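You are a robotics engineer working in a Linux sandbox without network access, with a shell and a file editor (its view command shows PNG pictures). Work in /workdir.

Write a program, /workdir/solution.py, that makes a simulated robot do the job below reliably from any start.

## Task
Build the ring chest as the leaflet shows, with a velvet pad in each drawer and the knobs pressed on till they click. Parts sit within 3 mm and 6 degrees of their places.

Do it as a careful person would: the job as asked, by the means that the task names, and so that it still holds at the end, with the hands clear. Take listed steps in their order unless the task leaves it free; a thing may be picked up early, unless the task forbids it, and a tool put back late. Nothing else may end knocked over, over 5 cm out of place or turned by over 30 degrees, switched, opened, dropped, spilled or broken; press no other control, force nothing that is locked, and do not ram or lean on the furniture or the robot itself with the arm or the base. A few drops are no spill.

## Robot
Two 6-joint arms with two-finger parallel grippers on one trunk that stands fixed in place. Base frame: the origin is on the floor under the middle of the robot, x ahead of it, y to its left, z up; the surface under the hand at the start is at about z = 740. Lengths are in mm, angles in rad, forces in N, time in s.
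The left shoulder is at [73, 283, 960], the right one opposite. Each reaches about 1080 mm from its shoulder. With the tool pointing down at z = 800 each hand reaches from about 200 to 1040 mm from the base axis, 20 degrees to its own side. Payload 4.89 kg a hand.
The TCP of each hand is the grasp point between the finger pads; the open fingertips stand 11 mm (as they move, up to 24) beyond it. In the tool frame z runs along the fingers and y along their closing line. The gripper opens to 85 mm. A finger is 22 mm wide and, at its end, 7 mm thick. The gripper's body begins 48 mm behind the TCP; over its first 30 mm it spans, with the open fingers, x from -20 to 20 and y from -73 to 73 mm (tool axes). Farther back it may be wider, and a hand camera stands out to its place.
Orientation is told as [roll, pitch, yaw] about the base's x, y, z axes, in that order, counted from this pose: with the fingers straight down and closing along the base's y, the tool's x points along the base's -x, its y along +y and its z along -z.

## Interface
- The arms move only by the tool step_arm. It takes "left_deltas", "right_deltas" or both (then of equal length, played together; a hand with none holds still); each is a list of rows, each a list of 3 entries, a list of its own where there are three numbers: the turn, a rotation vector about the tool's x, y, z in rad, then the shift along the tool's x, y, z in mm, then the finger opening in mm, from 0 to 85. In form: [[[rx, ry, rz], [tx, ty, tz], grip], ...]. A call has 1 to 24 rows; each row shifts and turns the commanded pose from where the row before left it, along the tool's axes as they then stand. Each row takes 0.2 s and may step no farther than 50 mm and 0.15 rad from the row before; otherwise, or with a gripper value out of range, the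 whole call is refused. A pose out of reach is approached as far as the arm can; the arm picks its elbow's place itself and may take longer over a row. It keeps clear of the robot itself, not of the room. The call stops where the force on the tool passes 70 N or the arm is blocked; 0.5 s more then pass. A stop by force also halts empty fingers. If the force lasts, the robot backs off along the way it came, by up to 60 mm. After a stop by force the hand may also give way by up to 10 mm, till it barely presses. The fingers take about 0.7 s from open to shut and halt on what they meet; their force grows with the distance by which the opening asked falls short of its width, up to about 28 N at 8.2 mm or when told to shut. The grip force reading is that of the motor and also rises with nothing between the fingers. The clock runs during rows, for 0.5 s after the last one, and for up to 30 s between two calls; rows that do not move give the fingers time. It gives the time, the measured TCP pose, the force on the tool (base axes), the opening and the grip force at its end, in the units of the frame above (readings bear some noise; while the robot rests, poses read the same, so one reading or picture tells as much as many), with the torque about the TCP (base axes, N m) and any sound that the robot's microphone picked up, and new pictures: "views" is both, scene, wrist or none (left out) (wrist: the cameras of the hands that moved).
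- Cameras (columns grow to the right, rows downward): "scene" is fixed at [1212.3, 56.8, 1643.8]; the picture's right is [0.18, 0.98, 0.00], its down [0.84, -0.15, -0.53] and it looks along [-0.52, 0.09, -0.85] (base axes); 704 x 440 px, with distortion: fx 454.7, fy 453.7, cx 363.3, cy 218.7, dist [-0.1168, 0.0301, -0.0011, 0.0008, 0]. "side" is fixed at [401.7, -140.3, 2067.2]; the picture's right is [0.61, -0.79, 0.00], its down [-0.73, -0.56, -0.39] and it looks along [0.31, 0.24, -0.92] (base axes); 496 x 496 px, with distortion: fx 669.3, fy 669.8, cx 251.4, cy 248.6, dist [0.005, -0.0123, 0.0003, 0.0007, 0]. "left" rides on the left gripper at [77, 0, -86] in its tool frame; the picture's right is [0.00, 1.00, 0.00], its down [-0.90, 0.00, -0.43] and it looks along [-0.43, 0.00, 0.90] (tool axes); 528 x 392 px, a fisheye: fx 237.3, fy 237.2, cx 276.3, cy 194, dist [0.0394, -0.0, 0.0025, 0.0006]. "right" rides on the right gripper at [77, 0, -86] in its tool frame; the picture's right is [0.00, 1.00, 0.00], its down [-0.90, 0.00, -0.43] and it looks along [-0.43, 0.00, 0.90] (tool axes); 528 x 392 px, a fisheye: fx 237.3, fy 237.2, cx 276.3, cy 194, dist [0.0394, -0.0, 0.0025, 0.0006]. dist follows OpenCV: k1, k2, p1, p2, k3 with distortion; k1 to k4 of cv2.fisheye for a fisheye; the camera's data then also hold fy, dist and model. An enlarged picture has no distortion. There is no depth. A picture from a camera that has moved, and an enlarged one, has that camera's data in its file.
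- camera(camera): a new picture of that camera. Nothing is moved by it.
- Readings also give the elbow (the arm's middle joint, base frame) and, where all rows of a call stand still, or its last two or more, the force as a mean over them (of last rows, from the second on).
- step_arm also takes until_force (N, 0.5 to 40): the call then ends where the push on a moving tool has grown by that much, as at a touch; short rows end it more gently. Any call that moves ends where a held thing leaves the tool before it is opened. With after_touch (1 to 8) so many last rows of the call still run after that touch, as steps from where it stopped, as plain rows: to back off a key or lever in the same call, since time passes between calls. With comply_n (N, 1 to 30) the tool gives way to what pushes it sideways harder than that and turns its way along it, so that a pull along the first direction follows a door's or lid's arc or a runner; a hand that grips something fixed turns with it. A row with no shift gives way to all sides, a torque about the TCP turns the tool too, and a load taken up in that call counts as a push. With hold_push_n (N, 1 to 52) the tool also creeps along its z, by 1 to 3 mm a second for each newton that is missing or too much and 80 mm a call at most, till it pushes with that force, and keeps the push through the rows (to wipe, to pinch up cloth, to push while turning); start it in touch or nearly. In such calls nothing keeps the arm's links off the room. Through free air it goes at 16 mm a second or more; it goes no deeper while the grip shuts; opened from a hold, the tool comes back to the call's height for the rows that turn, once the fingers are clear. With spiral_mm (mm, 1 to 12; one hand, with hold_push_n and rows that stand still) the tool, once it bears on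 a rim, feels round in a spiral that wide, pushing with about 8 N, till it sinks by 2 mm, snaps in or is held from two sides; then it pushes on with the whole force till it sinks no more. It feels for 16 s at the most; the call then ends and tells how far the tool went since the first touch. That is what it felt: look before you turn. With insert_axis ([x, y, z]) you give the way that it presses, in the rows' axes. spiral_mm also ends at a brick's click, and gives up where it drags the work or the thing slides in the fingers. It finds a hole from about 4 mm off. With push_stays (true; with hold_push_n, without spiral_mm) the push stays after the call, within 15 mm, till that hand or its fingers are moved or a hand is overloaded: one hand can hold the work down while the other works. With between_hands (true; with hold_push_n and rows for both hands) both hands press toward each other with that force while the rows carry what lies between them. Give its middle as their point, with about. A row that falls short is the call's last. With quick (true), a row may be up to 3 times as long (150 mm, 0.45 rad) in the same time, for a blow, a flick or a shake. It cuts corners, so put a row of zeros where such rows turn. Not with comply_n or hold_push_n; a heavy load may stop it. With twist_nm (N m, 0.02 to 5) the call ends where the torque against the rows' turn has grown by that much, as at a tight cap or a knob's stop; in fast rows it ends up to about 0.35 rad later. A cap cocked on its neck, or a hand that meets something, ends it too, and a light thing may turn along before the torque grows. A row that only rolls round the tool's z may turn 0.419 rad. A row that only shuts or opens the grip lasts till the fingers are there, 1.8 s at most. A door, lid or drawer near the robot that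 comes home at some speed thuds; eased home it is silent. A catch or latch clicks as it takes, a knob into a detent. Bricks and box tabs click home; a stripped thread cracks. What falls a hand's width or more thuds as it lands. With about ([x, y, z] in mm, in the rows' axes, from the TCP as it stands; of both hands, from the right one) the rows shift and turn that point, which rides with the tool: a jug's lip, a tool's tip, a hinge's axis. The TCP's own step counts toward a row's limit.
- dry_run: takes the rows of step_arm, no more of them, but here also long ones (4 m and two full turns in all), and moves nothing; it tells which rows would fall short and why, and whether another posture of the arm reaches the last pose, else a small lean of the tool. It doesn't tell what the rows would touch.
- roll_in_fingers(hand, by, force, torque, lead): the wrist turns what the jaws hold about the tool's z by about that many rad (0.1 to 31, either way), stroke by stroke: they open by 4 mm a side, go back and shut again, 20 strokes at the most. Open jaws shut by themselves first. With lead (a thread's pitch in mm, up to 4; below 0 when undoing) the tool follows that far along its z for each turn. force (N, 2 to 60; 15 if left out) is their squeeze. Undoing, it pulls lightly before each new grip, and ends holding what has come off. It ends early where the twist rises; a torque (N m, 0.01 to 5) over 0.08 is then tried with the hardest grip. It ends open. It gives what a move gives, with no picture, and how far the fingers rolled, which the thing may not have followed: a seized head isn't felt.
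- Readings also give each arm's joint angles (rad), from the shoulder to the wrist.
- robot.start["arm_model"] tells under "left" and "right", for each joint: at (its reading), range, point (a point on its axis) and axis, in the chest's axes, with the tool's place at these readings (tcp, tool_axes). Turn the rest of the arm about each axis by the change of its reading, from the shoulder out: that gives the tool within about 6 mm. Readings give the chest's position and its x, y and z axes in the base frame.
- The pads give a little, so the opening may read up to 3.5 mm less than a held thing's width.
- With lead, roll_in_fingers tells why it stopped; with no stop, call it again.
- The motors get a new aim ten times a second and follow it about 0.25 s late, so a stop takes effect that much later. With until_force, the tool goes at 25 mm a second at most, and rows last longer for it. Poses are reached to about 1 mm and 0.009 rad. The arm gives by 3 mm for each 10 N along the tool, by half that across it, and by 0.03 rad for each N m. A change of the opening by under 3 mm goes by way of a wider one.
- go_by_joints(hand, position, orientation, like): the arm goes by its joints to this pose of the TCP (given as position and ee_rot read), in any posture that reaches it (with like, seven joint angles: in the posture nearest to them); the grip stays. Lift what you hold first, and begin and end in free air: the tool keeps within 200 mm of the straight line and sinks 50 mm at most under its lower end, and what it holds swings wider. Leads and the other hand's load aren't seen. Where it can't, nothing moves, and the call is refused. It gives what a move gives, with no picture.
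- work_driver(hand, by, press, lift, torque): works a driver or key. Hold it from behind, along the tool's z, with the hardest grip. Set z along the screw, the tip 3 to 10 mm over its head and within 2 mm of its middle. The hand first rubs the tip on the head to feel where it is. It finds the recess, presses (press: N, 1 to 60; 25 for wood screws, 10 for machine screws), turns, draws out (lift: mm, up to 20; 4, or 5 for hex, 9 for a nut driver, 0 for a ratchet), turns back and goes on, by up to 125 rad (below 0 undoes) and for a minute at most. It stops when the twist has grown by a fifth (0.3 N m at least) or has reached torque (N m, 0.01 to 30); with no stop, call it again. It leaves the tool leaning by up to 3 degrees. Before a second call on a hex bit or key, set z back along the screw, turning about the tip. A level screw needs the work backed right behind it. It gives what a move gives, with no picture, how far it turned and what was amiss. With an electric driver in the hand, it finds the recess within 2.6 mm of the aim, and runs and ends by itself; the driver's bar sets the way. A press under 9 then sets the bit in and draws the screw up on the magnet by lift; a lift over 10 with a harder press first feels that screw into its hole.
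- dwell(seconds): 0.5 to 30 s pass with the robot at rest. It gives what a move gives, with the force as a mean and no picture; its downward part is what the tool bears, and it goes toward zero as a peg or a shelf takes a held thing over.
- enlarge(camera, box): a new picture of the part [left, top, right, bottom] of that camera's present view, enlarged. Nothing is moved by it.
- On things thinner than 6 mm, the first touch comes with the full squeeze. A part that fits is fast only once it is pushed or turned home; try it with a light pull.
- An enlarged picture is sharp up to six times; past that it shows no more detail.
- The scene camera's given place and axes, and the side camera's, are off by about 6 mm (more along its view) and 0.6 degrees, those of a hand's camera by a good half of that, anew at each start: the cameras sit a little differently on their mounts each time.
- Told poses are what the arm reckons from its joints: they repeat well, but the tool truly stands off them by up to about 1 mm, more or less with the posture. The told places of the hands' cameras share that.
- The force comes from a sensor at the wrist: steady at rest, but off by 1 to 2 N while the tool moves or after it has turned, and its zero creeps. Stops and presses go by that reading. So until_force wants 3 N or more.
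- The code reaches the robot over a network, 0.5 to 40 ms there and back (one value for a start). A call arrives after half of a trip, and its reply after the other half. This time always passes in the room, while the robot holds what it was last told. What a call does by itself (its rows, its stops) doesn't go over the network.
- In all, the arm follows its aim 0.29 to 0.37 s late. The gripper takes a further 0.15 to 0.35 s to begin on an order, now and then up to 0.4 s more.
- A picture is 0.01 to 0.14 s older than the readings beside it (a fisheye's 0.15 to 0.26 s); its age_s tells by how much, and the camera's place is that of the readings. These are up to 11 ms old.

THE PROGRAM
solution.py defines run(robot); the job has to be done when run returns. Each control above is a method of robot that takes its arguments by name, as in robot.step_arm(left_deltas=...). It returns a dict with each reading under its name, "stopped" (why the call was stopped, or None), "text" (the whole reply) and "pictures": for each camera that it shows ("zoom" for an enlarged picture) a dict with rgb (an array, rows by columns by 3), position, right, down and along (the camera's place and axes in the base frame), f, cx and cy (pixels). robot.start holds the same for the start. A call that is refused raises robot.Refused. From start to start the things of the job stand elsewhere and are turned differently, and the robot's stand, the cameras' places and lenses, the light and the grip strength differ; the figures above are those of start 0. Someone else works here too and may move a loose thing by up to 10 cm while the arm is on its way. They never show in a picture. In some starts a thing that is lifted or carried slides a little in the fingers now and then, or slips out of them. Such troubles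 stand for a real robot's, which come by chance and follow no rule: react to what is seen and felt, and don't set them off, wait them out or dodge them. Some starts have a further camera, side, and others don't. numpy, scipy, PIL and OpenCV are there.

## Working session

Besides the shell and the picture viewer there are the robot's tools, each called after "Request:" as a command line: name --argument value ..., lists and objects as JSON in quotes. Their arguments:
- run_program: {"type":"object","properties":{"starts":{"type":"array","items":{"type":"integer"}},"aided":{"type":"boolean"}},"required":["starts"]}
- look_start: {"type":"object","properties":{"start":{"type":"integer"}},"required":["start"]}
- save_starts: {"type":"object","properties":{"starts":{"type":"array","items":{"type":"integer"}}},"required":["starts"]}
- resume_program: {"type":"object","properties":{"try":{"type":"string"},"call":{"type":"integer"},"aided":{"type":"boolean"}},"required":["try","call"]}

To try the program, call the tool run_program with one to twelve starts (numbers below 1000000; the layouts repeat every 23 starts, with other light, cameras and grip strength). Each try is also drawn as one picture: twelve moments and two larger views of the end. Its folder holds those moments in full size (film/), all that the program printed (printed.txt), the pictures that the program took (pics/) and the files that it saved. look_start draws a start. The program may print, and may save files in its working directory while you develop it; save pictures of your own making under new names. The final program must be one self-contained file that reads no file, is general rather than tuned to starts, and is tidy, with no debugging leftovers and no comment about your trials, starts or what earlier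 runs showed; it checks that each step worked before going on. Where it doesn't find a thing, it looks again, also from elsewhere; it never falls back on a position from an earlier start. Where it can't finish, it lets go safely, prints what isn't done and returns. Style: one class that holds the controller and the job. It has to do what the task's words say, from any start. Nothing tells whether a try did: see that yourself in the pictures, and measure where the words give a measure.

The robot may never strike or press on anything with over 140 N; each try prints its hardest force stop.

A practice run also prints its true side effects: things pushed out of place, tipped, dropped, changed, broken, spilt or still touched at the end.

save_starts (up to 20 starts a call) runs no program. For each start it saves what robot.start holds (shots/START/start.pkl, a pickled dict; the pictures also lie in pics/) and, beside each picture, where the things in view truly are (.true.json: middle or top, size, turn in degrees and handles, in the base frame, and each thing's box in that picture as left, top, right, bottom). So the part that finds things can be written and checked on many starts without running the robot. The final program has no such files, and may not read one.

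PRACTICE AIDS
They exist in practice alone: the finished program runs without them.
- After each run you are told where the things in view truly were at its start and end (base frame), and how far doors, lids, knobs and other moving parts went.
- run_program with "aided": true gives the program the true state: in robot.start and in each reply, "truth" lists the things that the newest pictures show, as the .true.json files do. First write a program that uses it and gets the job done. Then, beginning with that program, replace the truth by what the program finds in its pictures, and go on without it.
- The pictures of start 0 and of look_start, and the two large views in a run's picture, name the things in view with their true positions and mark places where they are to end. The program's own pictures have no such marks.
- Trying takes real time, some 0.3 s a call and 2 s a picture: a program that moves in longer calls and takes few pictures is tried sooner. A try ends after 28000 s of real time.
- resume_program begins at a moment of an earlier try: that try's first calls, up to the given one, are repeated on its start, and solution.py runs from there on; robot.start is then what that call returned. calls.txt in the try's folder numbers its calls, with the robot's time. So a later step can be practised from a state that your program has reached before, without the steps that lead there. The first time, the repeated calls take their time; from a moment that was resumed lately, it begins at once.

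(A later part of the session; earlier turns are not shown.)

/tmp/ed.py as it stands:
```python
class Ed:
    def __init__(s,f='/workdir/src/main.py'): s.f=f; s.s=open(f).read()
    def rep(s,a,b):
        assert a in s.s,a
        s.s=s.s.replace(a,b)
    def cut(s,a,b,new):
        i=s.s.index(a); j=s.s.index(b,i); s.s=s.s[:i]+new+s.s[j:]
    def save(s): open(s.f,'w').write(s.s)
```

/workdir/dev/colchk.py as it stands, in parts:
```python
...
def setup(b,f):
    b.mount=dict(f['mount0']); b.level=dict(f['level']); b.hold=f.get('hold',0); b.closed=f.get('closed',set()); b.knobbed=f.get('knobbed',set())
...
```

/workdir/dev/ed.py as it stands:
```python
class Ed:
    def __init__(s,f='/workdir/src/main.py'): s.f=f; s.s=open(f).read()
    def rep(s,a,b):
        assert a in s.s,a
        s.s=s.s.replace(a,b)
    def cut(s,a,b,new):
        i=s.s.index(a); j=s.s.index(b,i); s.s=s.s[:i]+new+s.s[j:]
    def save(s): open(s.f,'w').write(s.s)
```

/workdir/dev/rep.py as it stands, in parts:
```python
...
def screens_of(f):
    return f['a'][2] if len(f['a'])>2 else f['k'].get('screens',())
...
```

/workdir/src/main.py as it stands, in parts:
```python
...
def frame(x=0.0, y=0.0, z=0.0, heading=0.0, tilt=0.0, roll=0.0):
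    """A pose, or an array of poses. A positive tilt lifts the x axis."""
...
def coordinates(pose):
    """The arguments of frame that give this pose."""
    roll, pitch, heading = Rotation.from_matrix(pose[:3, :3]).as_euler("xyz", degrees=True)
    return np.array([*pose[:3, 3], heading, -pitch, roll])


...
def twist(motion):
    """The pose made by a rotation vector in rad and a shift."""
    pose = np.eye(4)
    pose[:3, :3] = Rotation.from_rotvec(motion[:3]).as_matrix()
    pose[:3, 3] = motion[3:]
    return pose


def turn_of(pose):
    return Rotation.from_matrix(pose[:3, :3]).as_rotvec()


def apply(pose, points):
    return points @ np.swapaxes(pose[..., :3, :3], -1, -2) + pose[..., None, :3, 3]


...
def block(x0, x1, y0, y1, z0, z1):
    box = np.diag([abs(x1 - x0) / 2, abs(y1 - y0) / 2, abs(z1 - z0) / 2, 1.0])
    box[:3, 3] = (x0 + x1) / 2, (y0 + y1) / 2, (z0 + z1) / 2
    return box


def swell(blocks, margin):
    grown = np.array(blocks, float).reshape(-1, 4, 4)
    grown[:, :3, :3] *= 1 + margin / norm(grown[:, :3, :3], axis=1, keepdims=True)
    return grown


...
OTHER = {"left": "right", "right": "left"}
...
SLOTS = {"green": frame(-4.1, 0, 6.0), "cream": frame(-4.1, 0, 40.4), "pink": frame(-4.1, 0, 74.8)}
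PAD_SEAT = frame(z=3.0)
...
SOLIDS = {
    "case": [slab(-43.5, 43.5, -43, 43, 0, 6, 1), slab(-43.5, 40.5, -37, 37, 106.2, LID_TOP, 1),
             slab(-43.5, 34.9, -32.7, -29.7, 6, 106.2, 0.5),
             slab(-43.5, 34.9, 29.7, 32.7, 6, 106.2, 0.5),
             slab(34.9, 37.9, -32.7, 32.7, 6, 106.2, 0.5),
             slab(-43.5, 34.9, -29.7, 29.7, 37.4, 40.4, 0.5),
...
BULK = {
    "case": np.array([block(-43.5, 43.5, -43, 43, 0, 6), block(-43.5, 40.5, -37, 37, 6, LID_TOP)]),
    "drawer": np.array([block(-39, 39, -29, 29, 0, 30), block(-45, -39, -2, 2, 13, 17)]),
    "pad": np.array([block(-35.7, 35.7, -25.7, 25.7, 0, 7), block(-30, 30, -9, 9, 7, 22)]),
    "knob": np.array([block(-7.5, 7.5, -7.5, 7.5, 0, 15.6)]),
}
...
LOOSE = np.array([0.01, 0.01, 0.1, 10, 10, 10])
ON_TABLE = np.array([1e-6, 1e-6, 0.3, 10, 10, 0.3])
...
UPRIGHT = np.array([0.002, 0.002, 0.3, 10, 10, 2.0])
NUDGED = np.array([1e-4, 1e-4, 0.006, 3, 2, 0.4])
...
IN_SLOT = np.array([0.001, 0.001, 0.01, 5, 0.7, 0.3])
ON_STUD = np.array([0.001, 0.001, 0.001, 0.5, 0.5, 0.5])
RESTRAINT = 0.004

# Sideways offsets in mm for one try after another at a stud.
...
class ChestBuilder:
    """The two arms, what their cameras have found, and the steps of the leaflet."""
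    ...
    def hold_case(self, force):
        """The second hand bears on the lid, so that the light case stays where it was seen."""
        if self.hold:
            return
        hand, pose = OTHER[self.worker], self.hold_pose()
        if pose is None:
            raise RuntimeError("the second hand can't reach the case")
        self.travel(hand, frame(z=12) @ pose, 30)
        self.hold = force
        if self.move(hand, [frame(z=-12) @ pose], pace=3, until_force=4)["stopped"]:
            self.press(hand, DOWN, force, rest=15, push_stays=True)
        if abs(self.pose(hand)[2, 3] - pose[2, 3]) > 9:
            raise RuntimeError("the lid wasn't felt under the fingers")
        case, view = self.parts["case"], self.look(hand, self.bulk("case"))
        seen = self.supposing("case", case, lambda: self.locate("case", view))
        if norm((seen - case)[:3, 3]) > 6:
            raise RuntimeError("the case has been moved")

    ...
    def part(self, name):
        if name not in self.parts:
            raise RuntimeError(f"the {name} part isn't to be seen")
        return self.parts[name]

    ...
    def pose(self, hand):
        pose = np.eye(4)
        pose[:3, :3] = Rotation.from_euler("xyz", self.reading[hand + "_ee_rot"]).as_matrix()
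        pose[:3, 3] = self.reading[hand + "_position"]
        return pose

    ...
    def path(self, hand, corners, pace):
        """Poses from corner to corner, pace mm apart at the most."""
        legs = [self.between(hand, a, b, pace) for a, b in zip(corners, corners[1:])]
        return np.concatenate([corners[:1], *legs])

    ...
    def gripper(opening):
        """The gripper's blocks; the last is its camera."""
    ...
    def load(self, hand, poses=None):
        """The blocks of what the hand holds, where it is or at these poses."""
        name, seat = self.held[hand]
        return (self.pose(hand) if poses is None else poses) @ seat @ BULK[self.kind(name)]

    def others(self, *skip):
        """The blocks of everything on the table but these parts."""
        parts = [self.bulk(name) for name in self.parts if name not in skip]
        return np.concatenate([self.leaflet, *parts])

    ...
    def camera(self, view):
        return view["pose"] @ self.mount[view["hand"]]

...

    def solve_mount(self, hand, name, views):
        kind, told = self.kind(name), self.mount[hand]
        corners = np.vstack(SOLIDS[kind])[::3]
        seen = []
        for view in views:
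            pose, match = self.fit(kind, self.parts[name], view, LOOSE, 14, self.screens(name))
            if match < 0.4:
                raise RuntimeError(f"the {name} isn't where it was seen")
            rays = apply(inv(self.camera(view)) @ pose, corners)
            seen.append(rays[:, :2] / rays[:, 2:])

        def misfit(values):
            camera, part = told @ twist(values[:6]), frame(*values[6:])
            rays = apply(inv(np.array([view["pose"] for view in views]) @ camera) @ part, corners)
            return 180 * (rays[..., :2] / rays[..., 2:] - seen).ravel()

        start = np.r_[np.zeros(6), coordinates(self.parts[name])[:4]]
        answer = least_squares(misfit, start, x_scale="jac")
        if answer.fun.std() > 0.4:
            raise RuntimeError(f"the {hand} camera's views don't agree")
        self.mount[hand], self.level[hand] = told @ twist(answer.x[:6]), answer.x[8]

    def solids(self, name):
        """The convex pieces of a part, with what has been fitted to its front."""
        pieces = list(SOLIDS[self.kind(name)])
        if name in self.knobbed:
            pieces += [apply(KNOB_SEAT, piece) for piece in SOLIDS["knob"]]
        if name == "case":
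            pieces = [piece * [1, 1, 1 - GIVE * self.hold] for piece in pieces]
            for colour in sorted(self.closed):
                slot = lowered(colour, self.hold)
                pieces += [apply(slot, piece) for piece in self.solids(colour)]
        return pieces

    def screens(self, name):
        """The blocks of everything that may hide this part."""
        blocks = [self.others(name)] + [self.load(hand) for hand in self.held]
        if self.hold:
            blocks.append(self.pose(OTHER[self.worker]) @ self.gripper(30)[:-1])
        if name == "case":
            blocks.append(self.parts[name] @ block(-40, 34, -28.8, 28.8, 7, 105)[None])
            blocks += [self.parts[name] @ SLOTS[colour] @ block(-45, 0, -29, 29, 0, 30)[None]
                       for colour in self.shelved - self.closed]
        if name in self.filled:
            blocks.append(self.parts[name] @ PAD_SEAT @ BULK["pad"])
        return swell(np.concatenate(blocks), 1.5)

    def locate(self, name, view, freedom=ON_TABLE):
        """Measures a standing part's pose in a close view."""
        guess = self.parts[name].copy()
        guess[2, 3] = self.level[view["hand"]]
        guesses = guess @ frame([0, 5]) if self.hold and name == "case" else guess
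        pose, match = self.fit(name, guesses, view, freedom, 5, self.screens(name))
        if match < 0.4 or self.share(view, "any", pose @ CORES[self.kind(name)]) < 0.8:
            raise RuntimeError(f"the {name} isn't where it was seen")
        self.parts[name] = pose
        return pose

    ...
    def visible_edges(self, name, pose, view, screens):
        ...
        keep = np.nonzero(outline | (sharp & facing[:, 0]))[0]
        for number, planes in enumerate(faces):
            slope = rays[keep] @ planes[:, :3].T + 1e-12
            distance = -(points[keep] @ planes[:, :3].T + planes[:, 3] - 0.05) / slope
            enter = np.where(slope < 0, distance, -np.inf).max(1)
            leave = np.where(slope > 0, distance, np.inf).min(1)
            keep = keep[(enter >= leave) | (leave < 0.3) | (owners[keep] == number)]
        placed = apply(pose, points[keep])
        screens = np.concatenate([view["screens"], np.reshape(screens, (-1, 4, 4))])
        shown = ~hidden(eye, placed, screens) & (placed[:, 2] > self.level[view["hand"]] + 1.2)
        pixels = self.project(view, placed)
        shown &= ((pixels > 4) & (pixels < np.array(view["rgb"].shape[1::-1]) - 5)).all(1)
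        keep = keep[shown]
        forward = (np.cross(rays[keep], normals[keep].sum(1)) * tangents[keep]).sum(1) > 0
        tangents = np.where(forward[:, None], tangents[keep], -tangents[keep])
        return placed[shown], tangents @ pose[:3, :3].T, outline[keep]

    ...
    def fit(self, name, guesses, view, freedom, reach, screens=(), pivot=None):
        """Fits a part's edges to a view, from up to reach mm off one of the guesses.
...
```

View /workdir/v/a.png

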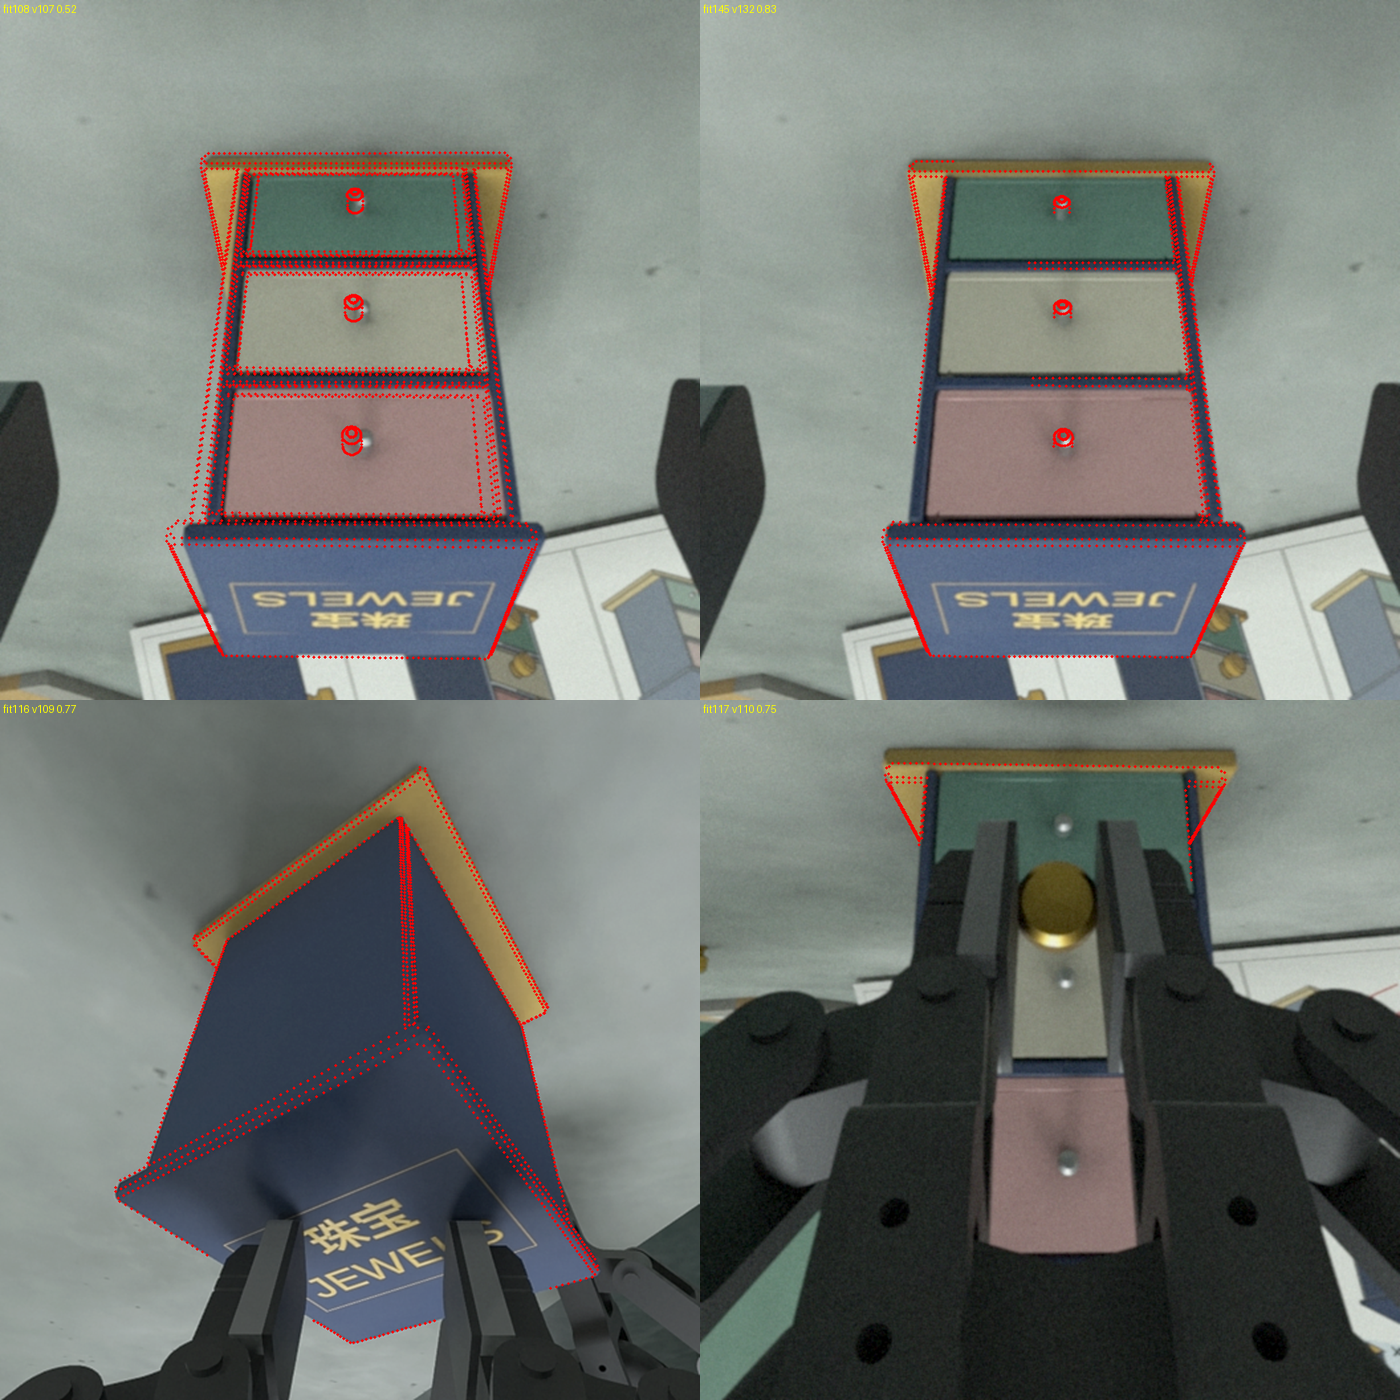

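```bash
cd /workdir; python3 - <<'E'
import sys; sys.path.insert(0,'dev')
from ed import Ed
e=Ed('src/main.py')
e.cut("    def solve_mount(self","    def solids(self",'''    def solve_mount(self, hand, name, views):
        """Fits the part to each view, and the camera's seat to those fits, ever more finely."""
        def rays(mount, parts):
            points = apply(inv(poses @ mount) @ parts, corners)
            return points[..., :2] / points[..., 2:]

        def misfit(values):
            errors = 180 * (rays(told @ twist(values[:6]), frame(*values[6:])) - seen)
            return np.r_[errors.ravel(), 0.07 * len(corners) ** 0.5 * values[:6] / MOUNTING]

        kind, told, level = self.kind(name), self.mount[hand], self.level[hand]
        poses, corners = np.array([view["pose"] for view in views]), np.vstack(SOLIDS[kind])[::3]
        values = np.r_[np.zeros(6), coordinates(self.parts[name])[:4]]
        for reach in (14, 5, 2):
            parts, matches = zip(*(self.fit(kind, frame(*values[6:]), view, LOOSE, reach,
                                            self.screens(name)) for view in views))
            seen = rays(self.mount[hand], np.array(parts))
            values = least_squares(misfit, values, x_scale="jac").x
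            self.mount[hand], self.level[hand] = told @ twist(values[:6]), values[8]
        if min(matches) < 0.5 or misfit(values).std() > 0.3:
            self.mount[hand], self.level[hand] = told, level
            raise RuntimeError(f"the {hand} camera's views of the {name} don't agree")

''')
e.cut("    def screens(self","    def locate(self",'''    def screens(self, name):
        """The blocks of the other things that may hide this part."""
        blocks = [self.others(name)] + [self.load(hand) for hand in self.held]
        if self.hold:
            blocks.append(self.pose(OTHER[self.worker]) @ self.gripper(30)[:-1])
        return swell(np.concatenate(blocks), 1.5)

    def contents(self, name):
        """The blocks of what is in a part and hides some of it, in its own frame."""
        blocks = list(PAD_SEAT @ BULK["pad"]) if name in self.filled else []
        if name == "case":
            blocks.append(block(-40, 34, -28.8, 28.8, 7, 105))
            blocks += [SLOTS[colour] @ block(-45, 0, -29, 29, 0, 30)
                       for colour in self.shelved - self.closed]
        return swell(blocks, 1.5)

''')
e.rep('''        screens = np.concatenate([view["screens"], np.reshape(screens, (-1, 4, 4))])
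''','''        screens = np.concatenate([view["screens"], np.reshape(screens, (-1, 4, 4)),
                                  pose @ self.contents(name)])
''')
e.rep('''ON_STUD = np.array([0.001, 0.001, 0.001, 0.5, 0.5, 0.5])
''','''ON_STUD = np.array([0.001, 0.001, 0.001, 0.5, 0.5, 0.5])
MOUNTING = np.array([0.006, 0.006, 0.006, 4, 4, 6])
''')
e.rep("if norm((seen - case)[:3, 3]) > 6:","if norm((seen - case)[:2, 3]) > 8:")
e.save()
E
cat > dev/owns.py <<'E'
import sys,glob,pickle
sys.path[:0]=['src','dev']
from colchk import *
def split(f,b):
    S=np.reshape(screens_of(f),(-1,4,4)); g=np.reshape(f['pose'],(-1,4,4))[0]
    if f['kind']=='case':
        i=[k for k,s in enumerate(S) if np.allclose(norm(s[:3,:3],axis=0),[38.5,30.3,50.5],atol=.01)]
        if not i: return S,np.zeros((0,4,4))
        own=S[i[0]:]; P=own[0]@inv(swell(block(-40,34,-28.8,28.8,7,105),1.5)[0]); return S[:i[0]],inv(P)@own
    if len(S)>=2 and np.allclose(norm(S[-2][:3,:3],axis=0),[37.2,27.2,5],atol=.01) and norm(S[-2][:2,3]-g[:2,3])<5:
        return S[:-2],swell(PAD_SEAT@BULK['pad'],1.5)
    return S,np.zeros((0,4,4))
def redo(b,V,f,guesses=None,freedom=None):
    setup(b,f); S,own=split(f,b); b.contents=lambda n:own
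    out=b.fit(f['kind'],f['pose'] if guesses is None else guesses,V[f['views'][0]],f['a'][0] if freedom is None else freedom,f['a'][1],S)
    return out
def one(d):
    b,V,F,log=load(d); out=[]
    for i,f in enumerate(F):
        if f.get('kind')!='case' or len(f['a'])<3: continue
        tag=next((n for n,x in dict(table=ON_TABLE,up=UPRIGHT,nudged=NUDGED).items() if np.allclose(f['a'][0],x)),None)
        g=np.reshape(f['pose'],(-1,4,4))[0]; new=redo(b,V,f)
        out.append((d[5:],i,tag,f['hold'],coordinates(inv(g)@f['out'][0])[:4],f['out'][1],coordinates(inv(g)@new[0])[:4],new[1]))
    return out
if __name__=='__main__':
    ds=[d for d in sorted(sum([glob.glob('runs/'+a) for a in sys.argv[1:]],[])) if '=====' in open(d+'/printed.txt').read()]
    with Pool(2) as p: R=sum(p.map(one,ds,1),[])
    pickle.dump(R,open('/tmp/owns.pkl','wb'))
    for tag in ('up','table','nudged'):
        X=[r for r in R if r[2]==tag]; print(tag,len(X),'match old',np.percentile([r[5] for r in X],[0,5,50]),'new',np.percentile([r[7] for r in X],[0,5,50]))
        for r in X:
            if abs(r[4]-r[6]).max()>.6 or r[7]<.6 or (tag=='nudged' and abs(r[6][:2]).max()>2): print('  ',r[0],r[1],r[3],r[4],'%.2f'%r[5],r[6],'%.2f'%r[7])
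E
time OMP_NUM_THREADS=1 python3 dev/owns.py '035_*'
```

```text
up 162 match old [0.49 0.72 0.89] new [0.46 0.77 0.86]
   035_start74 76 0 [ 0.02  0.06  0.26 -0.64] 0.55 [ 0.05  0.04  0.23 -0.67] 0.54
   035_start74 92 0 [-1.62  1.09  1.36  1.16] 0.51 [ 1.74  1.25  0.02 -0.  ] 0.80
   035_start74 108 0 [-0.93  0.93  0.96  1.05] 0.52 [ 2.38  1.11 -0.38  0.04] 0.80
   035_start74 120 0 [-1.24  0.9   1.12  0.92] 0.51 [ 2.14  1.17 -0.22 -0.08] 0.80
   035_start74 136 0 [-1.27  0.89  0.94  1.05] 0.49 [ 2.22  1.09 -0.56  0.1 ] 0.79
   035_start74 172 0 [-1.06  1.12  1.04  1.2 ] 0.55 [-1.09  1.14  1.07  1.2 ] 0.55
   035_start74 185 0 [-1.16  0.67  0.83  0.87] 0.56 [-1.16  0.65  0.83  0.86] 0.56
   035_start74 197 0 [ 1.41  1.43 -0.24  0.24] 0.70 [ 1.52 -0.03 -0.45  0.2 ] 0.46
   035_start74 218 0 [ 1.7   1.43 -0.33  0.07] 0.71 [-1.44  0.83  0.92  0.75] 0.50
table 104 match old [0.55 0.67 0.76] new [0.55 0.67 0.76]
   035_start74 23 9 [-0.74 -0.24 -0.36  0.1 ] 0.56 [-0.74 -0.24 -0.36  0.1 ] 0.56
   035_start74 64 9 [-0.77  0.21 -0.5   0.24] 0.55 [-0.77  0.22 -0.5   0.24] 0.55
nudged 77 match old [0.61 0.68 0.85] new [0.53 0.57 0.83]
   035_start74 25 9 [ 0.1   2.06 -0.77  0.01] 0.99 [ 0.15  2.05 -0.79  0.01] 0.99
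   035_start74 85 16 [ 6.86  0.43 -0.04 -0.11] 0.87 [ 0.01  0.59  0.02 -0.21] 0.58
   035_start74 89 16 [ 3.65 -0.29  0.28 -0.21] 0.68 [ 3.87 -0.32  0.23 -0.26] 0.53
   035_start74 101 16 [ 8.15  0.14  0.08 -0.71] 0.83 [2.74 2.05 0.02 0.36] 0.61
   035_start74 105 16 [ 5.39 -0.18  0.3   0.13] 0.62 [-2.89  1.67  0.1   0.47] 0.58
   035_start74 117 16 [12.01 -0.45  0.31 -0.11] 0.75 [3.13 1.51 0.2  0.19] 0.57
   035_start74 129 16 [ 8.11 -0.13  0.1  -0.74] 0.85 [2.85 1.86 0.12 0.39] 0.56
   035_start74 133 16 [6.47 0.27 0.22 0.01] 0.62 [-1.72  2.13 -0.07  0.33] 0.56
   035_start74 182 16 [ 9.9   0.2   0.17 -0.44] 0.68 [2.94 1.52 0.2  0.11] 0.58
   035_start74 194 16 [ 9.24 -0.21  0.19 -0.37] 0.68 [ 2.96  0.85  0.22 -0.  ] 0.65
   035_start80 107 16 [ 3.36  2.99 -0.27 -0.32] 0.73 [ 3.4   2.97 -0.28 -0.42] 0.71
real	4m9.951s
user	7m7.376s
sys	0m4.228s
```

```bash
cd /workdir; grep -nE "=====|Trouble|fit[0-9]+ case|pick .* case|put |mount|survey" runs/035_start74/printed.txt | sed -n '1,75p' | cut -c1-210
```

```text
1:#10 t=16.4 survey [0, 3] case(857,74,110) green(670,81,6) cream(679,282,-28) pink(879,302,-4) pad0(904,-327,16) pad1(780,-61,-86) pad2(988,53,-78) knob0(845,-227,-0) knob1(901,-212,0) knob2(961,-388,-0) 
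6:#19 t=37.7   mount [-74.97   0.57  85.2 ] [-0.23  1.39  3.43] [-0.26 -0.41 -0.86] level 738.80
11:#28 t=57.5   mount [-71.31   0.91  82.66] [-0.    3.51  5.15] [ 0.13  0.27 -0.79] level 739.36
12:#38 t=78.2 survey [12, 15] case(864,70,111) green(673,79,6) cream(685,277,-28) pink(882,297,-4) pad0(908,-326,17) pad1(785,-61,-86) pad2(986,52,-77) knob0(852,-226,0) knob1(907,-209,0) knob2(965,-385,-0) 
13:#38 t=78.2 ===== the pad in the green drawer 105
17:Trouble: the fingers didn't close on the pad 1
18:#58 t=119.5 survey [17, 20] case(864,70,110) green(673,79,6) cream(686,276,-28) pink(883,298,-4) pad0(908,-326,17) pad1(777,-132,-87) pad2(986,52,-77) knob0(851,-225,-0) knob1(906,-209,0) knob2(965,-385,0) 
19:#58 t=119.5 ===== the pad in the green drawer 153
33:#90 t=187.2 survey [26, 29] case(863,70,110) green(674,78,6) cream(686,276,-28) pink(882,297,-4) pad0(908,-326,17) pad1(986,52,-77) knob0(849,-226,-0) knob1(907,-209,-0) knob2(965,-385,-0) {'green'}
34:#90 t=187.2 ===== the green drawer in the case 235
35:#90 t=187.2 pick left case [863.19  69.71 847.73 110.49  -0.     0.  ]
36:#93 t=218.4   fit20 case [30] match 0.76 d [ 3.52  1.15 -0.5 ] [-0.   -0.   -0.12]
39:#97 t=225.0 put left [860.    60.   739.03 -60.    -0.     0.  ]
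41:#104 t=238.0   fit21 case [31] match 0.93 d [-0.62  0.66 -0.2 ] [-0.8   0.11  0.56]
47:#118 t=268.7   fit23 case [33] match 0.56 d [-0.74 -0.24 -0.36] [ 0.  -0.   0.1]
49:#119 t=268.7   fit25 case [34] match 0.99 d [ 0.1   2.06 -0.77] [-0.   -0.    0.01]
54:#137 t=310.7   fit27 case [36] match 0.98 d [ 0.96 -2.31 -0.22] [-0.21 -0.05 -0.22]
58:#147 t=331.3 survey [37, 40] case(862,58,-60) cream(686,276,-28) pink(882,297,-4) pad0(908,-325,17) pad1(986,53,-77) knob0(851,-225,-0) knob1(907,-209,-0) knob2(966,-385,-0) 
59:#147 t=331.3 ===== the pad in the cream drawer 421
64:#155 t=350.1 put left [950.   120.   738.8  -76.52  -0.     0.  ]
65:Trouble: there is no clear way for the left hand
66:#155 t=350.1 put left [990.72  51.84 738.73 -77.21  -0.    -0.  ]
67:Trouble: there is no clear way for the left hand
70:#172 t=395.9 survey [42, 45] case(862,58,-60) cream(686,276,-28) pink(882,297,-4) pad0(908,-325,17) pad1(986,52,-77) knob0(851,-226,-0) knob1(907,-210,0) knob2(965,-385,-0) 
71:#172 t=395.9 ===== the pad in the cream drawer 488
76:#179 t=415.8 put right [ 770.   -270.    738.8   -27.81   -0.      0.  ]
89:#213 t=489.4 survey [51, 54] case(862,58,-60) cream(682,277,-27) pink(881,297,-4) pad0(986,53,-77) knob0(851,-225,-0) knob1(904,-210,-0) knob2(965,-385,0) {'cream'}
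90:#213 t=489.4 ===== the cream drawer in the case 595
91:#216 t=499.0   fit41 case [55] match 0.89 d [-2.53 -0.23 -0.69] [-0.89  0.1   0.02]
97:#229 t=527.9   fit43 case [57] match 0.61 d [-0.25 -0.38 -0.47] [ 0.   -0.    0.13]
99:#230 t=527.9   fit45 case [58] match 0.97 d [ 1.34  1.83 -0.84] [-0.   -0.    0.03]
104:#247 t=568.0   fit47 case [60] match 0.90 d [ 0.41 -1.81 -0.28] [-0.17  0.02 -0.42]
111:#257 t=589.9 survey [61, 64] case(863,57,-60) pink(882,297,-4) pad0(993,51,-76) knob0(852,-226,-0) knob1(907,-210,0) knob2(965,-385,0) 
112:#257 t=589.9 ===== the pad in the pink drawer 725
113:#257 t=589.9 pick left case [862.66  56.99 848.32 -59.88   0.    -0.  ]
114:#260 t=602.4   fit53 case [65] match 0.71 d [-3.14 -0.27  0.11] [-0.    0.    0.78]
117:#264 t=609.0 put left [800.   100.   739.62 -30.    -0.     0.  ]
123:#276 t=634.3 put right [950.    90.   738.8  -31.14  -0.     0.  ]
136:#309 t=700.3 survey [71, 74] case(800,100,-30) pink(883,298,-4) knob0(852,-225,-0) knob1(907,-209,0) knob2(966,-385,0) {'pink'}
137:#309 t=700.3 ===== the pink drawer in the case 867
138:#312 t=709.8   fit62 case [75] match 0.82 d [ 1.51  0.64 -0.2 ] [-0.77  0.08  0.07]
144:#326 t=739.4   fit64 case [77] match 0.55 d [-0.77  0.21 -0.5 ] [ 0.   -0.    0.24]
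146:#327 t=739.4   fit66 case [78] match 0.79 d [ 0.05  0.6  -0.54] [-0.    0.   -0.17]
151:#344 t=779.7   fit68 case [80] match 0.87 d [ 1.57 -1.11 -0.36] [-0.32  0.02 -0.15]
161:#354 t=804.9 survey [81, 84] case(801,98,-30) knob0(851,-225,-0) knob1(907,-209,0) knob2(966,-385,0) 
162:#354 t=804.9 ===== the knob on the green drawer 1037
163:#357 t=815.0   fit76 case [85] match 0.55 d [0.02 0.06 0.26] [ 0.12  0.04 -0.64]
178:#373 t=865.6   fit84 case [87] match 0.76 d [0.64 0.83 0.01] [ 0.   -0.    0.65]
179:#374 t=865.6   fit85 case [88] match 0.87 d [ 6.86  0.43 -0.04] [-0.   -0.   -0.11]
186:#382 t=878.7   fit89 case [91] match 0.68 d [ 3.65 -0.29  0.28] [ 0.    0.   -0.21]
189:Trouble: the green drawer isn't seen in its slot
190:#385 t=889.3 put left [ 850.98 -226.02  738.83  180.      0.      0.  ]
192:#403 t=933.7 survey [92, 95] case(803,97,-31) knob0(851,-225,-0) knob1(907,-210,-0) knob2(966,-385,0) 
193:#403 t=933.7 ===== the knob on the green drawer 1238
194:#406 t=943.2   fit92 case [96] match 0.51 d [-1.62  1.09  1.36] [-0.01  0.    1.16]
209:#422 t=993.0   fit100 case [98] match 0.74 d [ 2.19  0.61 -0.15] [ 0.  -0.  -1.2]
210:#423 t=993.0   fit101 case [99] match 0.83 d [8.15 0.14 0.08] [-0.   -0.   -0.71]
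217:#432 t=1008.5   fit105 case [102] match 0.62 d [ 5.39 -0.18  0.3 ] [-0.   -0.    0.13]
220:Trouble: the green drawer isn't seen in its slot
221:#435 t=1019.3 put left [ 851.31 -225.26  738.83 -180.     -0.      0.  ]
223:#453 t=1063.9 survey [103, 106] case(804,97,-31) knob0(850,-225,-0) knob1(907,-209,0) knob2(966,-385,0) 
224:#453 t=1063.9 ===== the knob on the green drawer 1431
225:#456 t=1073.3   fit108 case [107] match 0.52 d [-0.93  0.93  0.96] [-0.06 -0.01  1.05]
240:#472 t=1122.7   fit116 case [109] match 0.77 d [2.47 0.12 0.07] [ 0.   -0.   -0.99]
241:#473 t=1122.7   fit117 case [110] match 0.75 d [12.01 -0.45  0.31] [-0.    0.   -0.11]
244:Trouble: the green drawer isn't seen in its slot
245:#476 t=1134.7 put left [ 850.54 -225.25  738.85 -180.     -0.      0.  ]
247:#494 t=1179.2 survey [111, 114] case(804,97,-31) knob0(851,-224,-0) knob1(907,-209,-0) knob2(966,-385,0) 
248:#494 t=1179.2 ===== the knob on the green drawer 1573
249:#497 t=1188.6   fit120 case [115] match 0.51 d [-1.24  0.9   1.12] [-0.02  0.08  0.92]
264:#513 t=1238.2   fit128 case [117] match 0.72 d [2.41 0.23 0.08] [ 0.  -0.  -0.9]
265:#514 t=1238.2   fit129 case [118] match 0.85 d [ 8.11 -0.13  0.1 ] [-0.   -0.   -0.74]
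272:#523 t=1254.1   fit133 case [121] match 0.62 d [6.47 0.27 0.22] [-0.   -0.    0.01]
275:Trouble: the green drawer isn't seen in its slot
276:#526 t=1264.7 put left [ 850.82 -224.89  738.79 -180.     -0.      0.  ]
```

```bash
cd /workdir; for d in runs/03[135]_*; do python3 - "$d" <<'E'
import re,sys,numpy as np
t=open(sys.argv[1]+'/printed.txt').read()
r=[]
for m in re.finditer(r'fit\d+ case \[\d+\] match (\S+) d \[(.*?)\] \[(.*?)\]',t):
    a=np.array(m[3].split(),float)
    if abs(a[:2]).max()>.015: r.append((float(m[1]),a[0],a[1]))
r=np.array(r)
if len(r): print(sys.argv[1][5:],len(r),'match %.2f %.2f'%(r[:,0].min(),np.median(r[:,0])),'roll %.2f %.2f'%(r[:,1].min(),r[:,1].max()),'pitch %.2f %.2f'%(r[:,2].min(),r[:,2].max()))
E
done
```

```text
031_start41 12 match 0.81 0.90 roll -0.03 0.13 pitch -0.05 0.09
031_start44 12 match 0.77 0.89 roll -0.04 0.16 pitch -0.20 0.04
031_start52 12 match 0.88 0.90 roll -0.07 0.15 pitch -0.03 0.11
031_start53 12 match 0.80 0.90 roll -0.11 0.05 pitch -0.14 0.07
031_start54 13 match 0.83 0.89 roll -0.25 0.09 pitch -0.02 0.06
031_start55 12 match 0.78 0.90 roll -0.19 0.05 pitch -0.07 0.04
031_start56 14 match 0.75 0.90 roll -0.09 0.05 pitch -0.06 0.09
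031_start57 12 match 0.81 0.86 roll -0.04 0.11 pitch -0.06 0.09
031_start58 11 match 0.83 0.89 roll -0.09 0.01 pitch -0.06 0.09
031_start59 12 match 0.82 0.90 roll -0.04 0.11 pitch -0.14 0.07
031_start60 11 match 0.81 0.92 roll -0.05 0.06 pitch -0.08 0.02
031_start61 12 match 0.78 0.89 roll -0.06 0.09 pitch -0.15 0.06
033_start62 11 match 0.84 0.89 roll -0.03 0.10 pitch -0.09 0.04
033_start63 13 match 0.76 0.85 roll -0.05 0.08 pitch -0.03 0.18
033_start64 12 match 0.81 0.89 roll -0.14 0.03 pitch -0.13 0.05
033_start65 9 match 0.80 0.85 roll 0.02 0.14 pitch 0.07 0.22
033_start66 11 match 0.86 0.89 roll -0.06 0.03 pitch -0.11 0.01
033_start67 36 match 0.18 0.94 roll -0.08 0.25 pitch -0.22 0.19
033_start68 12 match 0.81 0.90 roll -0.21 0.03 pitch -0.10 0.09
033_start69 11 match 0.81 0.88 roll -0.12 0.03 pitch -0.06 0.06
033_start70 11 match 0.84 0.92 roll -0.02 0.28 pitch -0.23 -0.01
033_start71 11 match 0.84 0.89 roll -0.03 0.08 pitch -0.05 0.08
033_start72 12 match 0.85 0.92 roll -0.03 0.11 pitch -0.05 0.08
033_start73 12 match 0.78 0.87 roll -0.05 0.26 pitch -0.07 0.07
035_start74 18 match 0.49 0.79 roll -0.89 0.12 pitch -0.05 0.11
035_start75 11 match 0.77 0.85 roll -0.02 0.14 pitch -0.04 0.05
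035_start76 12 match 0.78 0.88 roll -0.09 0.05 pitch -0.06 0.06
035_start77 11 match 0.79 0.90 roll -0.05 0.04 pitch -0.08 0.12
035_start78 13 match 0.75 0.86 roll -0.31 0.00 pitch -0.29 0.07
035_start79 20 match 0.96 0.98 roll -0.03 0.08 pitch -0.22 -0.09
035_start80 11 match 0.77 0.85 roll -0.07 0.20 pitch -0.08 0.04
035_start81 11 match 0.80 0.87 roll -0.04 0.09 pitch -0.01 0.13
035_start82 12 match 0.78 0.89 roll -0.06 0.06 pitch -0.04 0.09
035_start83 12 match 0.82 0.88 roll -0.07 0.08 pitch -0.14 0.04
035_start84 12 match 0.85 0.90 roll -0.07 0.05 pitch -0.09 0.10
035_start85 12 match 0.84 0.92 roll -0.04 0.18 pitch -0.08 0.08
```

```bash
cd /workdir; cat > dev/cal4.py <<'E'
import sys,glob,pickle
sys.path[:0]=['src','dev']
from owns import *
def front(d):
    b,V,F,log=load(d); out=[]
    for i,f in enumerate(F):
        if f.get('kind')!='case' or len(f['a'])<3 or not np.allclose(f['a'][0],UPRIGHT) or f['out'][1]<.8: continue
        if len(out)>=4: break
        v=V[f['views'][0]]; g=dict(f); g['a']=(f['a'][0],1.5,*f['a'][2:]); g['pose']=np.reshape(f['pose'],(-1,4,4))[0]
        p,m=redo(b,V,g,guesses=f['out'][0],freedom=np.array([.02,.02,.02,5,5,5]))
        out.append((v['pose'],inv(b.camera(v))@p,m))
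    return d[5:],out
if __name__=='__main__':
    ds=[d for a in ('031','033','035') for d in sorted(glob.glob(f'runs/{a}_*'))]
    with Pool(2) as p: R=dict(p.map(front,ds,1))
    pickle.dump(R,open('/tmp/front.pkl','wb'))
E
time OMP_NUM_THREADS=1 python3 dev/cal4.py
cat > dev/cal5.py <<'E'
import sys,pickle; sys.path[:0]=['src','dev']
from main import *
np.set_printoptions(precision=2,suppress=True,linewidth=200)
R=pickle.load(open('/tmp/cal.pkl','rb')); O=pickle.load(open('/tmp/cal2.pkl','rb')); Fr=pickle.load(open('/tmp/front.pkl','rb'))
rows={}
for i,r in enumerate(R):
    if r['hand']!='left' or not Fr.get(r['run']): continue
    C={(k,n):o['x'] for k in O[i][0] for n,o in enumerate(O[i][0][k])}
    for key,x in C.items():
        m=r['mount']['left']@twist(x[:6]); P=[h@m@p for h,p,_ in Fr[r['run']]]
        c=np.array([coordinates(p) for p in P]); rows.setdefault(key,[]).append((r['run'],np.median(c[:,4]),np.median(c[:,5]),np.median(c[:,2])-x[8],np.median(c[:,2]),*np.degrees(x[:3])))
for key,X in rows.items():
    A=np.array([x[1:] for x in X]); print(key,'tilt,roll,z-level,z mean',A[:,:4].mean(0),'sd',A[:,:4].std(0),'max',abs(A[:,:4]-A[:,:4].mean(0)).max(0))
for a,b,c in zip(rows['old',0],rows['itW',2],rows['itW2',2]): print(a[0],np.array(a[1:]),np.array(b[1:]),np.array(c[1:]))
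E
python3 dev/cal5.py
```

```text
('old', 0) tilt,roll,z-level,z mean [  0.03  -0.01   0.03 740.04] sd [0.1  0.23 0.24 0.61] max [0.24 1.1  0.62 1.48]
('it', 0) tilt,roll,z-level,z mean [  0.03  -0.01   0.03 740.04] sd [0.1  0.23 0.24 0.61] max [0.24 1.1  0.62 1.48]
('it', 1) tilt,roll,z-level,z mean [  0.05   0.02   0.05 740.12] sd [0.1  0.13 0.23 0.55] max [0.24 0.33 0.6  1.26]
('it', 2) tilt,roll,z-level,z mean [  0.05   0.02   0.05 740.11] sd [0.11 0.14 0.23 0.54] max [0.25 0.34 0.6  1.3 ]
('itW', 0) tilt,roll,z-level,z mean [  0.01  -0.02   0.01 740.04] sd [0.11 0.19 0.25 0.62] max [0.31 0.86 0.7  1.55]
('itW', 1) tilt,roll,z-level,z mean [  0.03   0.     0.04 740.11] sd [0.11 0.13 0.23 0.55] max [0.32 0.34 0.69 1.3 ]
('itW', 2) tilt,roll,z-level,z mean [  0.02   0.     0.03 740.09] sd [0.11 0.14 0.24 0.54] max [0.33 0.36 0.69 1.37]
('itW2', 0) tilt,roll,z-level,z mean [ -0.    -0.03   0.01 740.04] sd [0.17 0.18 0.29 0.63] max [0.43 0.5  0.84 1.56]
('itW2', 1) tilt,roll,z-level,z mean [  0.    -0.02   0.02 740.11] sd [0.16 0.17 0.28 0.55] max [0.44 0.31 0.82 1.35]
('itW2', 2) tilt,roll,z-level,z mean [ -0.    -0.02   0.01 740.09] sd [0.17 0.17 0.28 0.55] max [0.44 0.32 0.83 1.42]
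031_start41 [ -0.02   0.12  -0.08 739.94  -0.36   0.03   0.09] [ -0.09   0.11  -0.17 739.9   -0.29   0.08   0.04] [ -0.22   0.09  -0.38 739.71  -0.16   0.06   0.02]
031_start44 [  0.2    0.16   0.36 740.52  -0.51  -0.16   0.32] [ -0.06   0.07   0.11 740.3   -0.25   0.03   0.04] [ -0.27   0.04  -0.07 740.2   -0.03   0.03   0.01]
031_start52 [ -0.1    0.09  -0.1  740.38  -0.24  -0.11   0.2 ] [ -0.17   0.06  -0.14 740.41  -0.17  -0.03   0.1 ] [ -0.27   0.    -0.17 740.44  -0.07  -0.05   0.04]
031_start53 [  0.08  -0.03   0.33 740.91  -0.06  -0.04   0.39] [  0.07  -0.11   0.33 740.94  -0.06   0.12   0.16] [  0.02  -0.22   0.35 741.    -0.01   0.06   0.07]
031_start54 [ -0.02  -0.23  -0.03 740.1   -0.05   0.15  -0.04] [ -0.03  -0.25  -0.03 740.11  -0.04   0.04   0.03] [ -0.04  -0.28  -0.03 740.12  -0.03   0.01   0.02]
031_start55 [ -0.    -0.14  -0.31 739.49  -0.29   0.16   0.02] [ -0.07  -0.17  -0.37 739.46  -0.22   0.05   0.08] [ -0.17  -0.23  -0.47 739.41  -0.12  -0.01   0.04]
031_start56 [ -0.02  -0.06   0.04 739.35  -0.09  -0.06   0.56] [ -0.02  -0.18   0.02 739.38  -0.09   0.17   0.22] [ -0.08  -0.32  -0.06 739.38  -0.03   0.1    0.1 ]
031_start57 [ -0.05   0.1   -0.23 739.68  -0.16   0.41   0.15] [ -0.07   0.04  -0.25 739.69  -0.13   0.22   0.22] [ -0.14  -0.15  -0.28 739.69  -0.06   0.05   0.12]
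031_start58 [ -0.04  -0.06  -0.29 739.09   0.36   0.14  -0.09] [  0.02  -0.04  -0.25 739.1    0.31   0.01   0.05] [  0.14  -0.09  -0.16 739.17   0.19  -0.04   0.03]
031_start59 [  0.09   0.08  -0.01 740.52  -0.15   0.18  -0.01] [  0.06   0.09  -0.05 740.49  -0.12   0.12   0.05] [ -0.03   0.04  -0.09 740.48  -0.03   0.08   0.03]
031_start60 [  0.07  -0.02   0.23 739.99   0.06   0.38   0.01] [  0.08  -0.03   0.23 739.97   0.05   0.22   0.14] [  0.08  -0.14   0.18 739.95   0.06   0.12   0.08]
031_start61 [  0.14   0.06   0.08 739.14  -0.08   0.08   0.39] [  0.14  -0.05   0.06 739.21  -0.08   0.14   0.2 ] [  0.07  -0.2   -0.04 739.21  -0.01   0.07   0.07]
033_start62 [  0.05   0.06   0.25 740.73  -0.06  -0.16  -0.29] [  0.02   0.14   0.23 740.69  -0.03  -0.16  -0.18] [ -0.01   0.29   0.22 740.63   0.    -0.06  -0.07]
033_start63 [ -0.17   0.    -0.12 740.74   0.31   0.03  -0.03] [ -0.13   0.08  -0.06 740.45   0.27   0.13  -0.02] [  0.     0.07   0.1  740.56   0.14   0.08   0.  ]
033_start64 [  0.02  -0.05   0.04 739.87  -0.19   0.49   0.01] [ -0.02  -0.07   0.02 739.87  -0.15   0.26   0.17] [ -0.09  -0.22  -0.03 739.87  -0.08   0.13   0.1 ]
033_start65 [ -0.15   0.09  -0.39 739.6    0.05  -0.02   0.  ] [ -0.03   0.07  -0.22 740.21  -0.07  -0.02  -0.02] [ -0.19   0.09  -0.4  740.07   0.09  -0.01  -0.01]
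033_start66 [  0.11  -0.02   0.18 740.3    0.    -0.2    0.04] [  0.11  -0.03   0.18 740.34   0.01  -0.1   -0.05] [  0.09   0.02   0.19 740.36   0.02  -0.05  -0.03]
033_start67 [  0.22   0.15   0.39 739.89  -0.12  -0.53   0.24] [  0.13   0.16   0.37 739.85  -0.04  -0.17  -0.04] [  0.06   0.25   0.26 739.8    0.03  -0.06  -0.02]
033_start68 [  0.08  -0.24   0.12 739.71   0.08  -0.    -0.18] [  0.08  -0.2    0.12 739.68   0.08  -0.06  -0.09] [  0.09  -0.15   0.14 739.72   0.07  -0.03  -0.04]
033_start69 [ -0.02  -0.06  -0.08 741.08  -0.19   0.02   0.09] [ -0.11  -0.11  -0.16 740.99  -0.1    0.     0.04] [ -0.16  -0.15  -0.11 740.97  -0.05  -0.02   0.01]
033_start70 [  0.19   0.29   0.08 739.99   0.01  -0.     0.38] [  0.18   0.22   0.08 740.02   0.01   0.13   0.18] [  0.14   0.11   0.07 740.08   0.05   0.07   0.09]
033_start71 [ -0.01   0.04  -0.19 739.47  -0.07   0.13   0.19] [  0.    -0.09  -0.15 739.69  -0.08   0.07   0.07] [ -0.06  -0.16  -0.34 739.5   -0.02   0.01   0.02]
033_start72 [ -0.01   0.08  -0.14 739.98  -0.07   0.21   0.33] [ -0.06   0.01  -0.2  739.96  -0.02   0.21   0.24] [ -0.14  -0.14  -0.3  739.93   0.06   0.1    0.13]
033_start73 [  0.     0.28  -0.2  740.78   0.23  -0.14   0.19] [  0.06   0.25  -0.14 740.82   0.17  -0.04   0.07] [  0.13   0.22  -0.04 740.85   0.1   -0.05   0.03]
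035_start74 [ -0.12  -1.11  -0.24 738.56  -0.26  -0.41  -0.86] [ -0.14  -0.18  -0.   740.17  -0.25  -0.06   0.06] [ -0.25  -0.19  -0.09 740.09  -0.14  -0.04   0.02]
035_start75 [ -0.01   0.13   0.1  740.89   0.06  -0.04  -0.07] [  0.03   0.17   0.12 740.86   0.02   0.    -0.06] [  0.07   0.21   0.18 740.85  -0.02   0.03  -0.02]
035_start76 [  0.03  -0.07   0.17 739.89   0.06   0.06  -0.18] [  0.03  -0.03   0.18 739.93   0.06  -0.05  -0.04] [  0.03  -0.     0.21 740.01   0.06  -0.04  -0.02]
035_start77 [ -0.08  -0.01  -0.26 739.76  -0.19  -0.46  -0.09] [ -0.12   0.03  -0.3  739.76  -0.15  -0.25  -0.22] [ -0.21   0.2   -0.35 739.78  -0.06  -0.1   -0.12]
035_start78 [  0.27  -0.31   0.65 740.74   0.22  -0.18   0.13] [  0.35  -0.36   0.72 740.78   0.14  -0.09  -0.01] [  0.44  -0.33   0.84 740.85   0.04  -0.05  -0.01]
035_start79 [  0.17   0.06   0.36 740.31   0.03   0.34  -0.24] [  0.23   0.12   0.38 740.27  -0.03   0.13   0.01] [  0.27   0.08   0.4  740.24  -0.08   0.05   0.02]
035_start80 [  0.06   0.19  -0.21 739.62   0.15  -0.02   0.07] [  0.08   0.18  -0.19 739.61   0.13  -0.01   0.04] [  0.1    0.15  -0.14 739.73   0.11  -0.03   0.02]
035_start81 [ -0.08   0.1   -0.05 740.12   0.12  -0.41   0.36] [ -0.08   0.03  -0.05 740.09   0.12  -0.13   0.04] [ -0.05   0.03   0.04 740.2    0.09  -0.09   0.  ]
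035_start82 [ -0.04  -0.01  -0.11 739.58  -0.06   0.31  -0.51] [ -0.07   0.12  -0.14 739.48  -0.03   0.05  -0.13] [ -0.08   0.17  -0.1  739.54  -0.02   0.03  -0.04]
035_start83 [  0.11   0.01   0.11 739.36   0.33   0.01   0.06] [  0.18   0.01   0.17 739.38   0.26  -0.     0.06] [  0.29  -0.04   0.26 739.44   0.14  -0.04   0.04]
035_start84 [  0.03  -0.04   0.03 740.09   0.23  -0.32   0.11] [  0.11  -0.03   0.08 740.07   0.15  -0.1   -0.06] [  0.24   0.07   0.12 740.02   0.02   0.02  -0.03]
035_start85 [  0.07   0.13   0.47 741.38   0.13  -0.14  -0.  ] [  0.12   0.14   0.51 741.47   0.08  -0.07  -0.05] [  0.19   0.2    0.62 741.51   0.01   0.01  -0.03]
real	1m11.527s
user	1m45.968s
sys	0m12.730s
```

```bash
cd /workdir; python3 - <<'E'
import sys; sys.path.insert(0,'dev')
from ed import Ed
e=Ed('src/main.py')
e.rep('''MOUNTING = np.array([0.006, 0.006, 0.006, 4, 4, 6])
''','')
e.rep('''            errors = 180 * (rays(told @ twist(values[:6]), frame(*values[6:])) - seen)
            return np.r_[errors.ravel(), 0.07 * len(corners) ** 0.5 * values[:6] / MOUNTING]
''','''            return 180 * (rays(told @ twist(values[:6]), frame(*values[6:])) - seen).ravel()
''')
e.save()
E
cat > dev/cal6.py <<'E'
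import sys,glob,pickle,json
sys.path[:0]=['src','dev']
from colchk import *
import main
R=pickle.load(open('/tmp/cal.pkl','rb')); Fr=pickle.load(open('/tmp/front.pkl','rb'))
def one(i):
    r=R[i]; rb=type('R',(),dict(Refused=ZeroDivisionError))(); rb.start=pickle.load(open('shots/0/start.pkl','rb')); b=ChestBuilder(rb)
    b.mount=dict(r['mount']); b.level=dict(r['level']); name='pad 0' if r['kind']=='pad' else 'green'; b.parts={name:r['pose']}; b.screens=lambda n:r['screens']
    ms=[]; fit=b.fit
    def f(*a): o=fit(*a); ms.append(o[1]); return o
    b.fit=f; rs=[]
    def ls(*a,**k): o=least_squares(*a,**k); rs.append(o.fun.std()); return o
    main.least_squares=ls
    try: b.solve_mount(r['hand'],name,r['views']); ok=True
    except RuntimeError: ok=False
    h=r['hand']; d=inv(r['mount'][h])@b.mount[h]; c=np.zeros(6)*np.nan
    if h=='left' and Fr.get(r['run']): c=np.median([coordinates(a@b.mount[h]@p) for a,p,_ in Fr[r['run']]],0)
    return r['run'],h,r['kind'],ok,np.degrees(turn_of(d)),b.level[h],min(ms[-4:]),rs[-1],c[4:]
if __name__=='__main__':
    with Pool(2) as p: O=p.map(one,range(len(R)))
    for o in O:
        if not o[3] or o[6]<.68 or o[7]>.15 or abs(o[4]).max()>.7 or o[0] in('035_start74','035_start79'): print(*o)
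    print('level',np.percentile([o[5] for o in O],[0,50,100]),'tilt/roll sd',np.nanstd([o[8] for o in O],0),np.nanmax(np.abs([o[8] for o in O]),0))
E
time OMP_NUM_THREADS=1 python3 dev/cal6.py
```

```text
025_start41 left drawer False [ 0.  0. -0.] 740.0 0.38095238095238093 0.06382849964782276 [nan nan]
025_start42 left pad True [ 0.06 -0.29  0.23] 740.4296797220028 0.7697594501718213 0.165300210731632 [nan nan]
025_start46 right pad True [-0.03 -0.02  0.34] 739.4405485085883 0.660377358490566 0.11254025707404357 [nan nan]
031_start57 right pad True [ 0.03 -0.15  0.81] 741.2877621028254 0.8464285714285714 0.19454466387924638 [nan nan]
031_start58 right pad True [-0.44  0.56 -0.98] 739.6825243247998 0.8315018315018315 0.11375814540244937 [nan nan]
033_start67 right pad True [ 0.04  0.8  -0.65] 740.2959191393695 0.7550335570469798 0.14234233717999073 [nan nan]
033_start69 right pad True [-0.19 -0.22  0.38] 741.1923079814562 0.6781609195402298 0.09758486750304499 [nan nan]
035_start74 left drawer True [-0.29 -0.74  0.74] 740.2724929240902 0.729957805907173 0.13073762300020103 [-0.09 -0.08]
035_start74 right drawer True [ 0.13  0.28 -0.82] 739.353778830305 0.8 0.09868937628153741 [nan nan]
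035_start79 left drawer True [-0.02  0.44 -0.35] 739.9411211095294 0.8596491228070176 0.07784596731721771 [0.21 0.04]
035_start79 right pad True [ 0.01  0.18 -0.04] 738.889603132425 0.7740863787375415 0.06665589662698322 [nan nan]
level [738.32 739.82 741.29] tilt/roll sd [0.11 0.13] [0.29 0.31]
real	2m29.170s
user	4m44.098s
sys	0m3.412s
```

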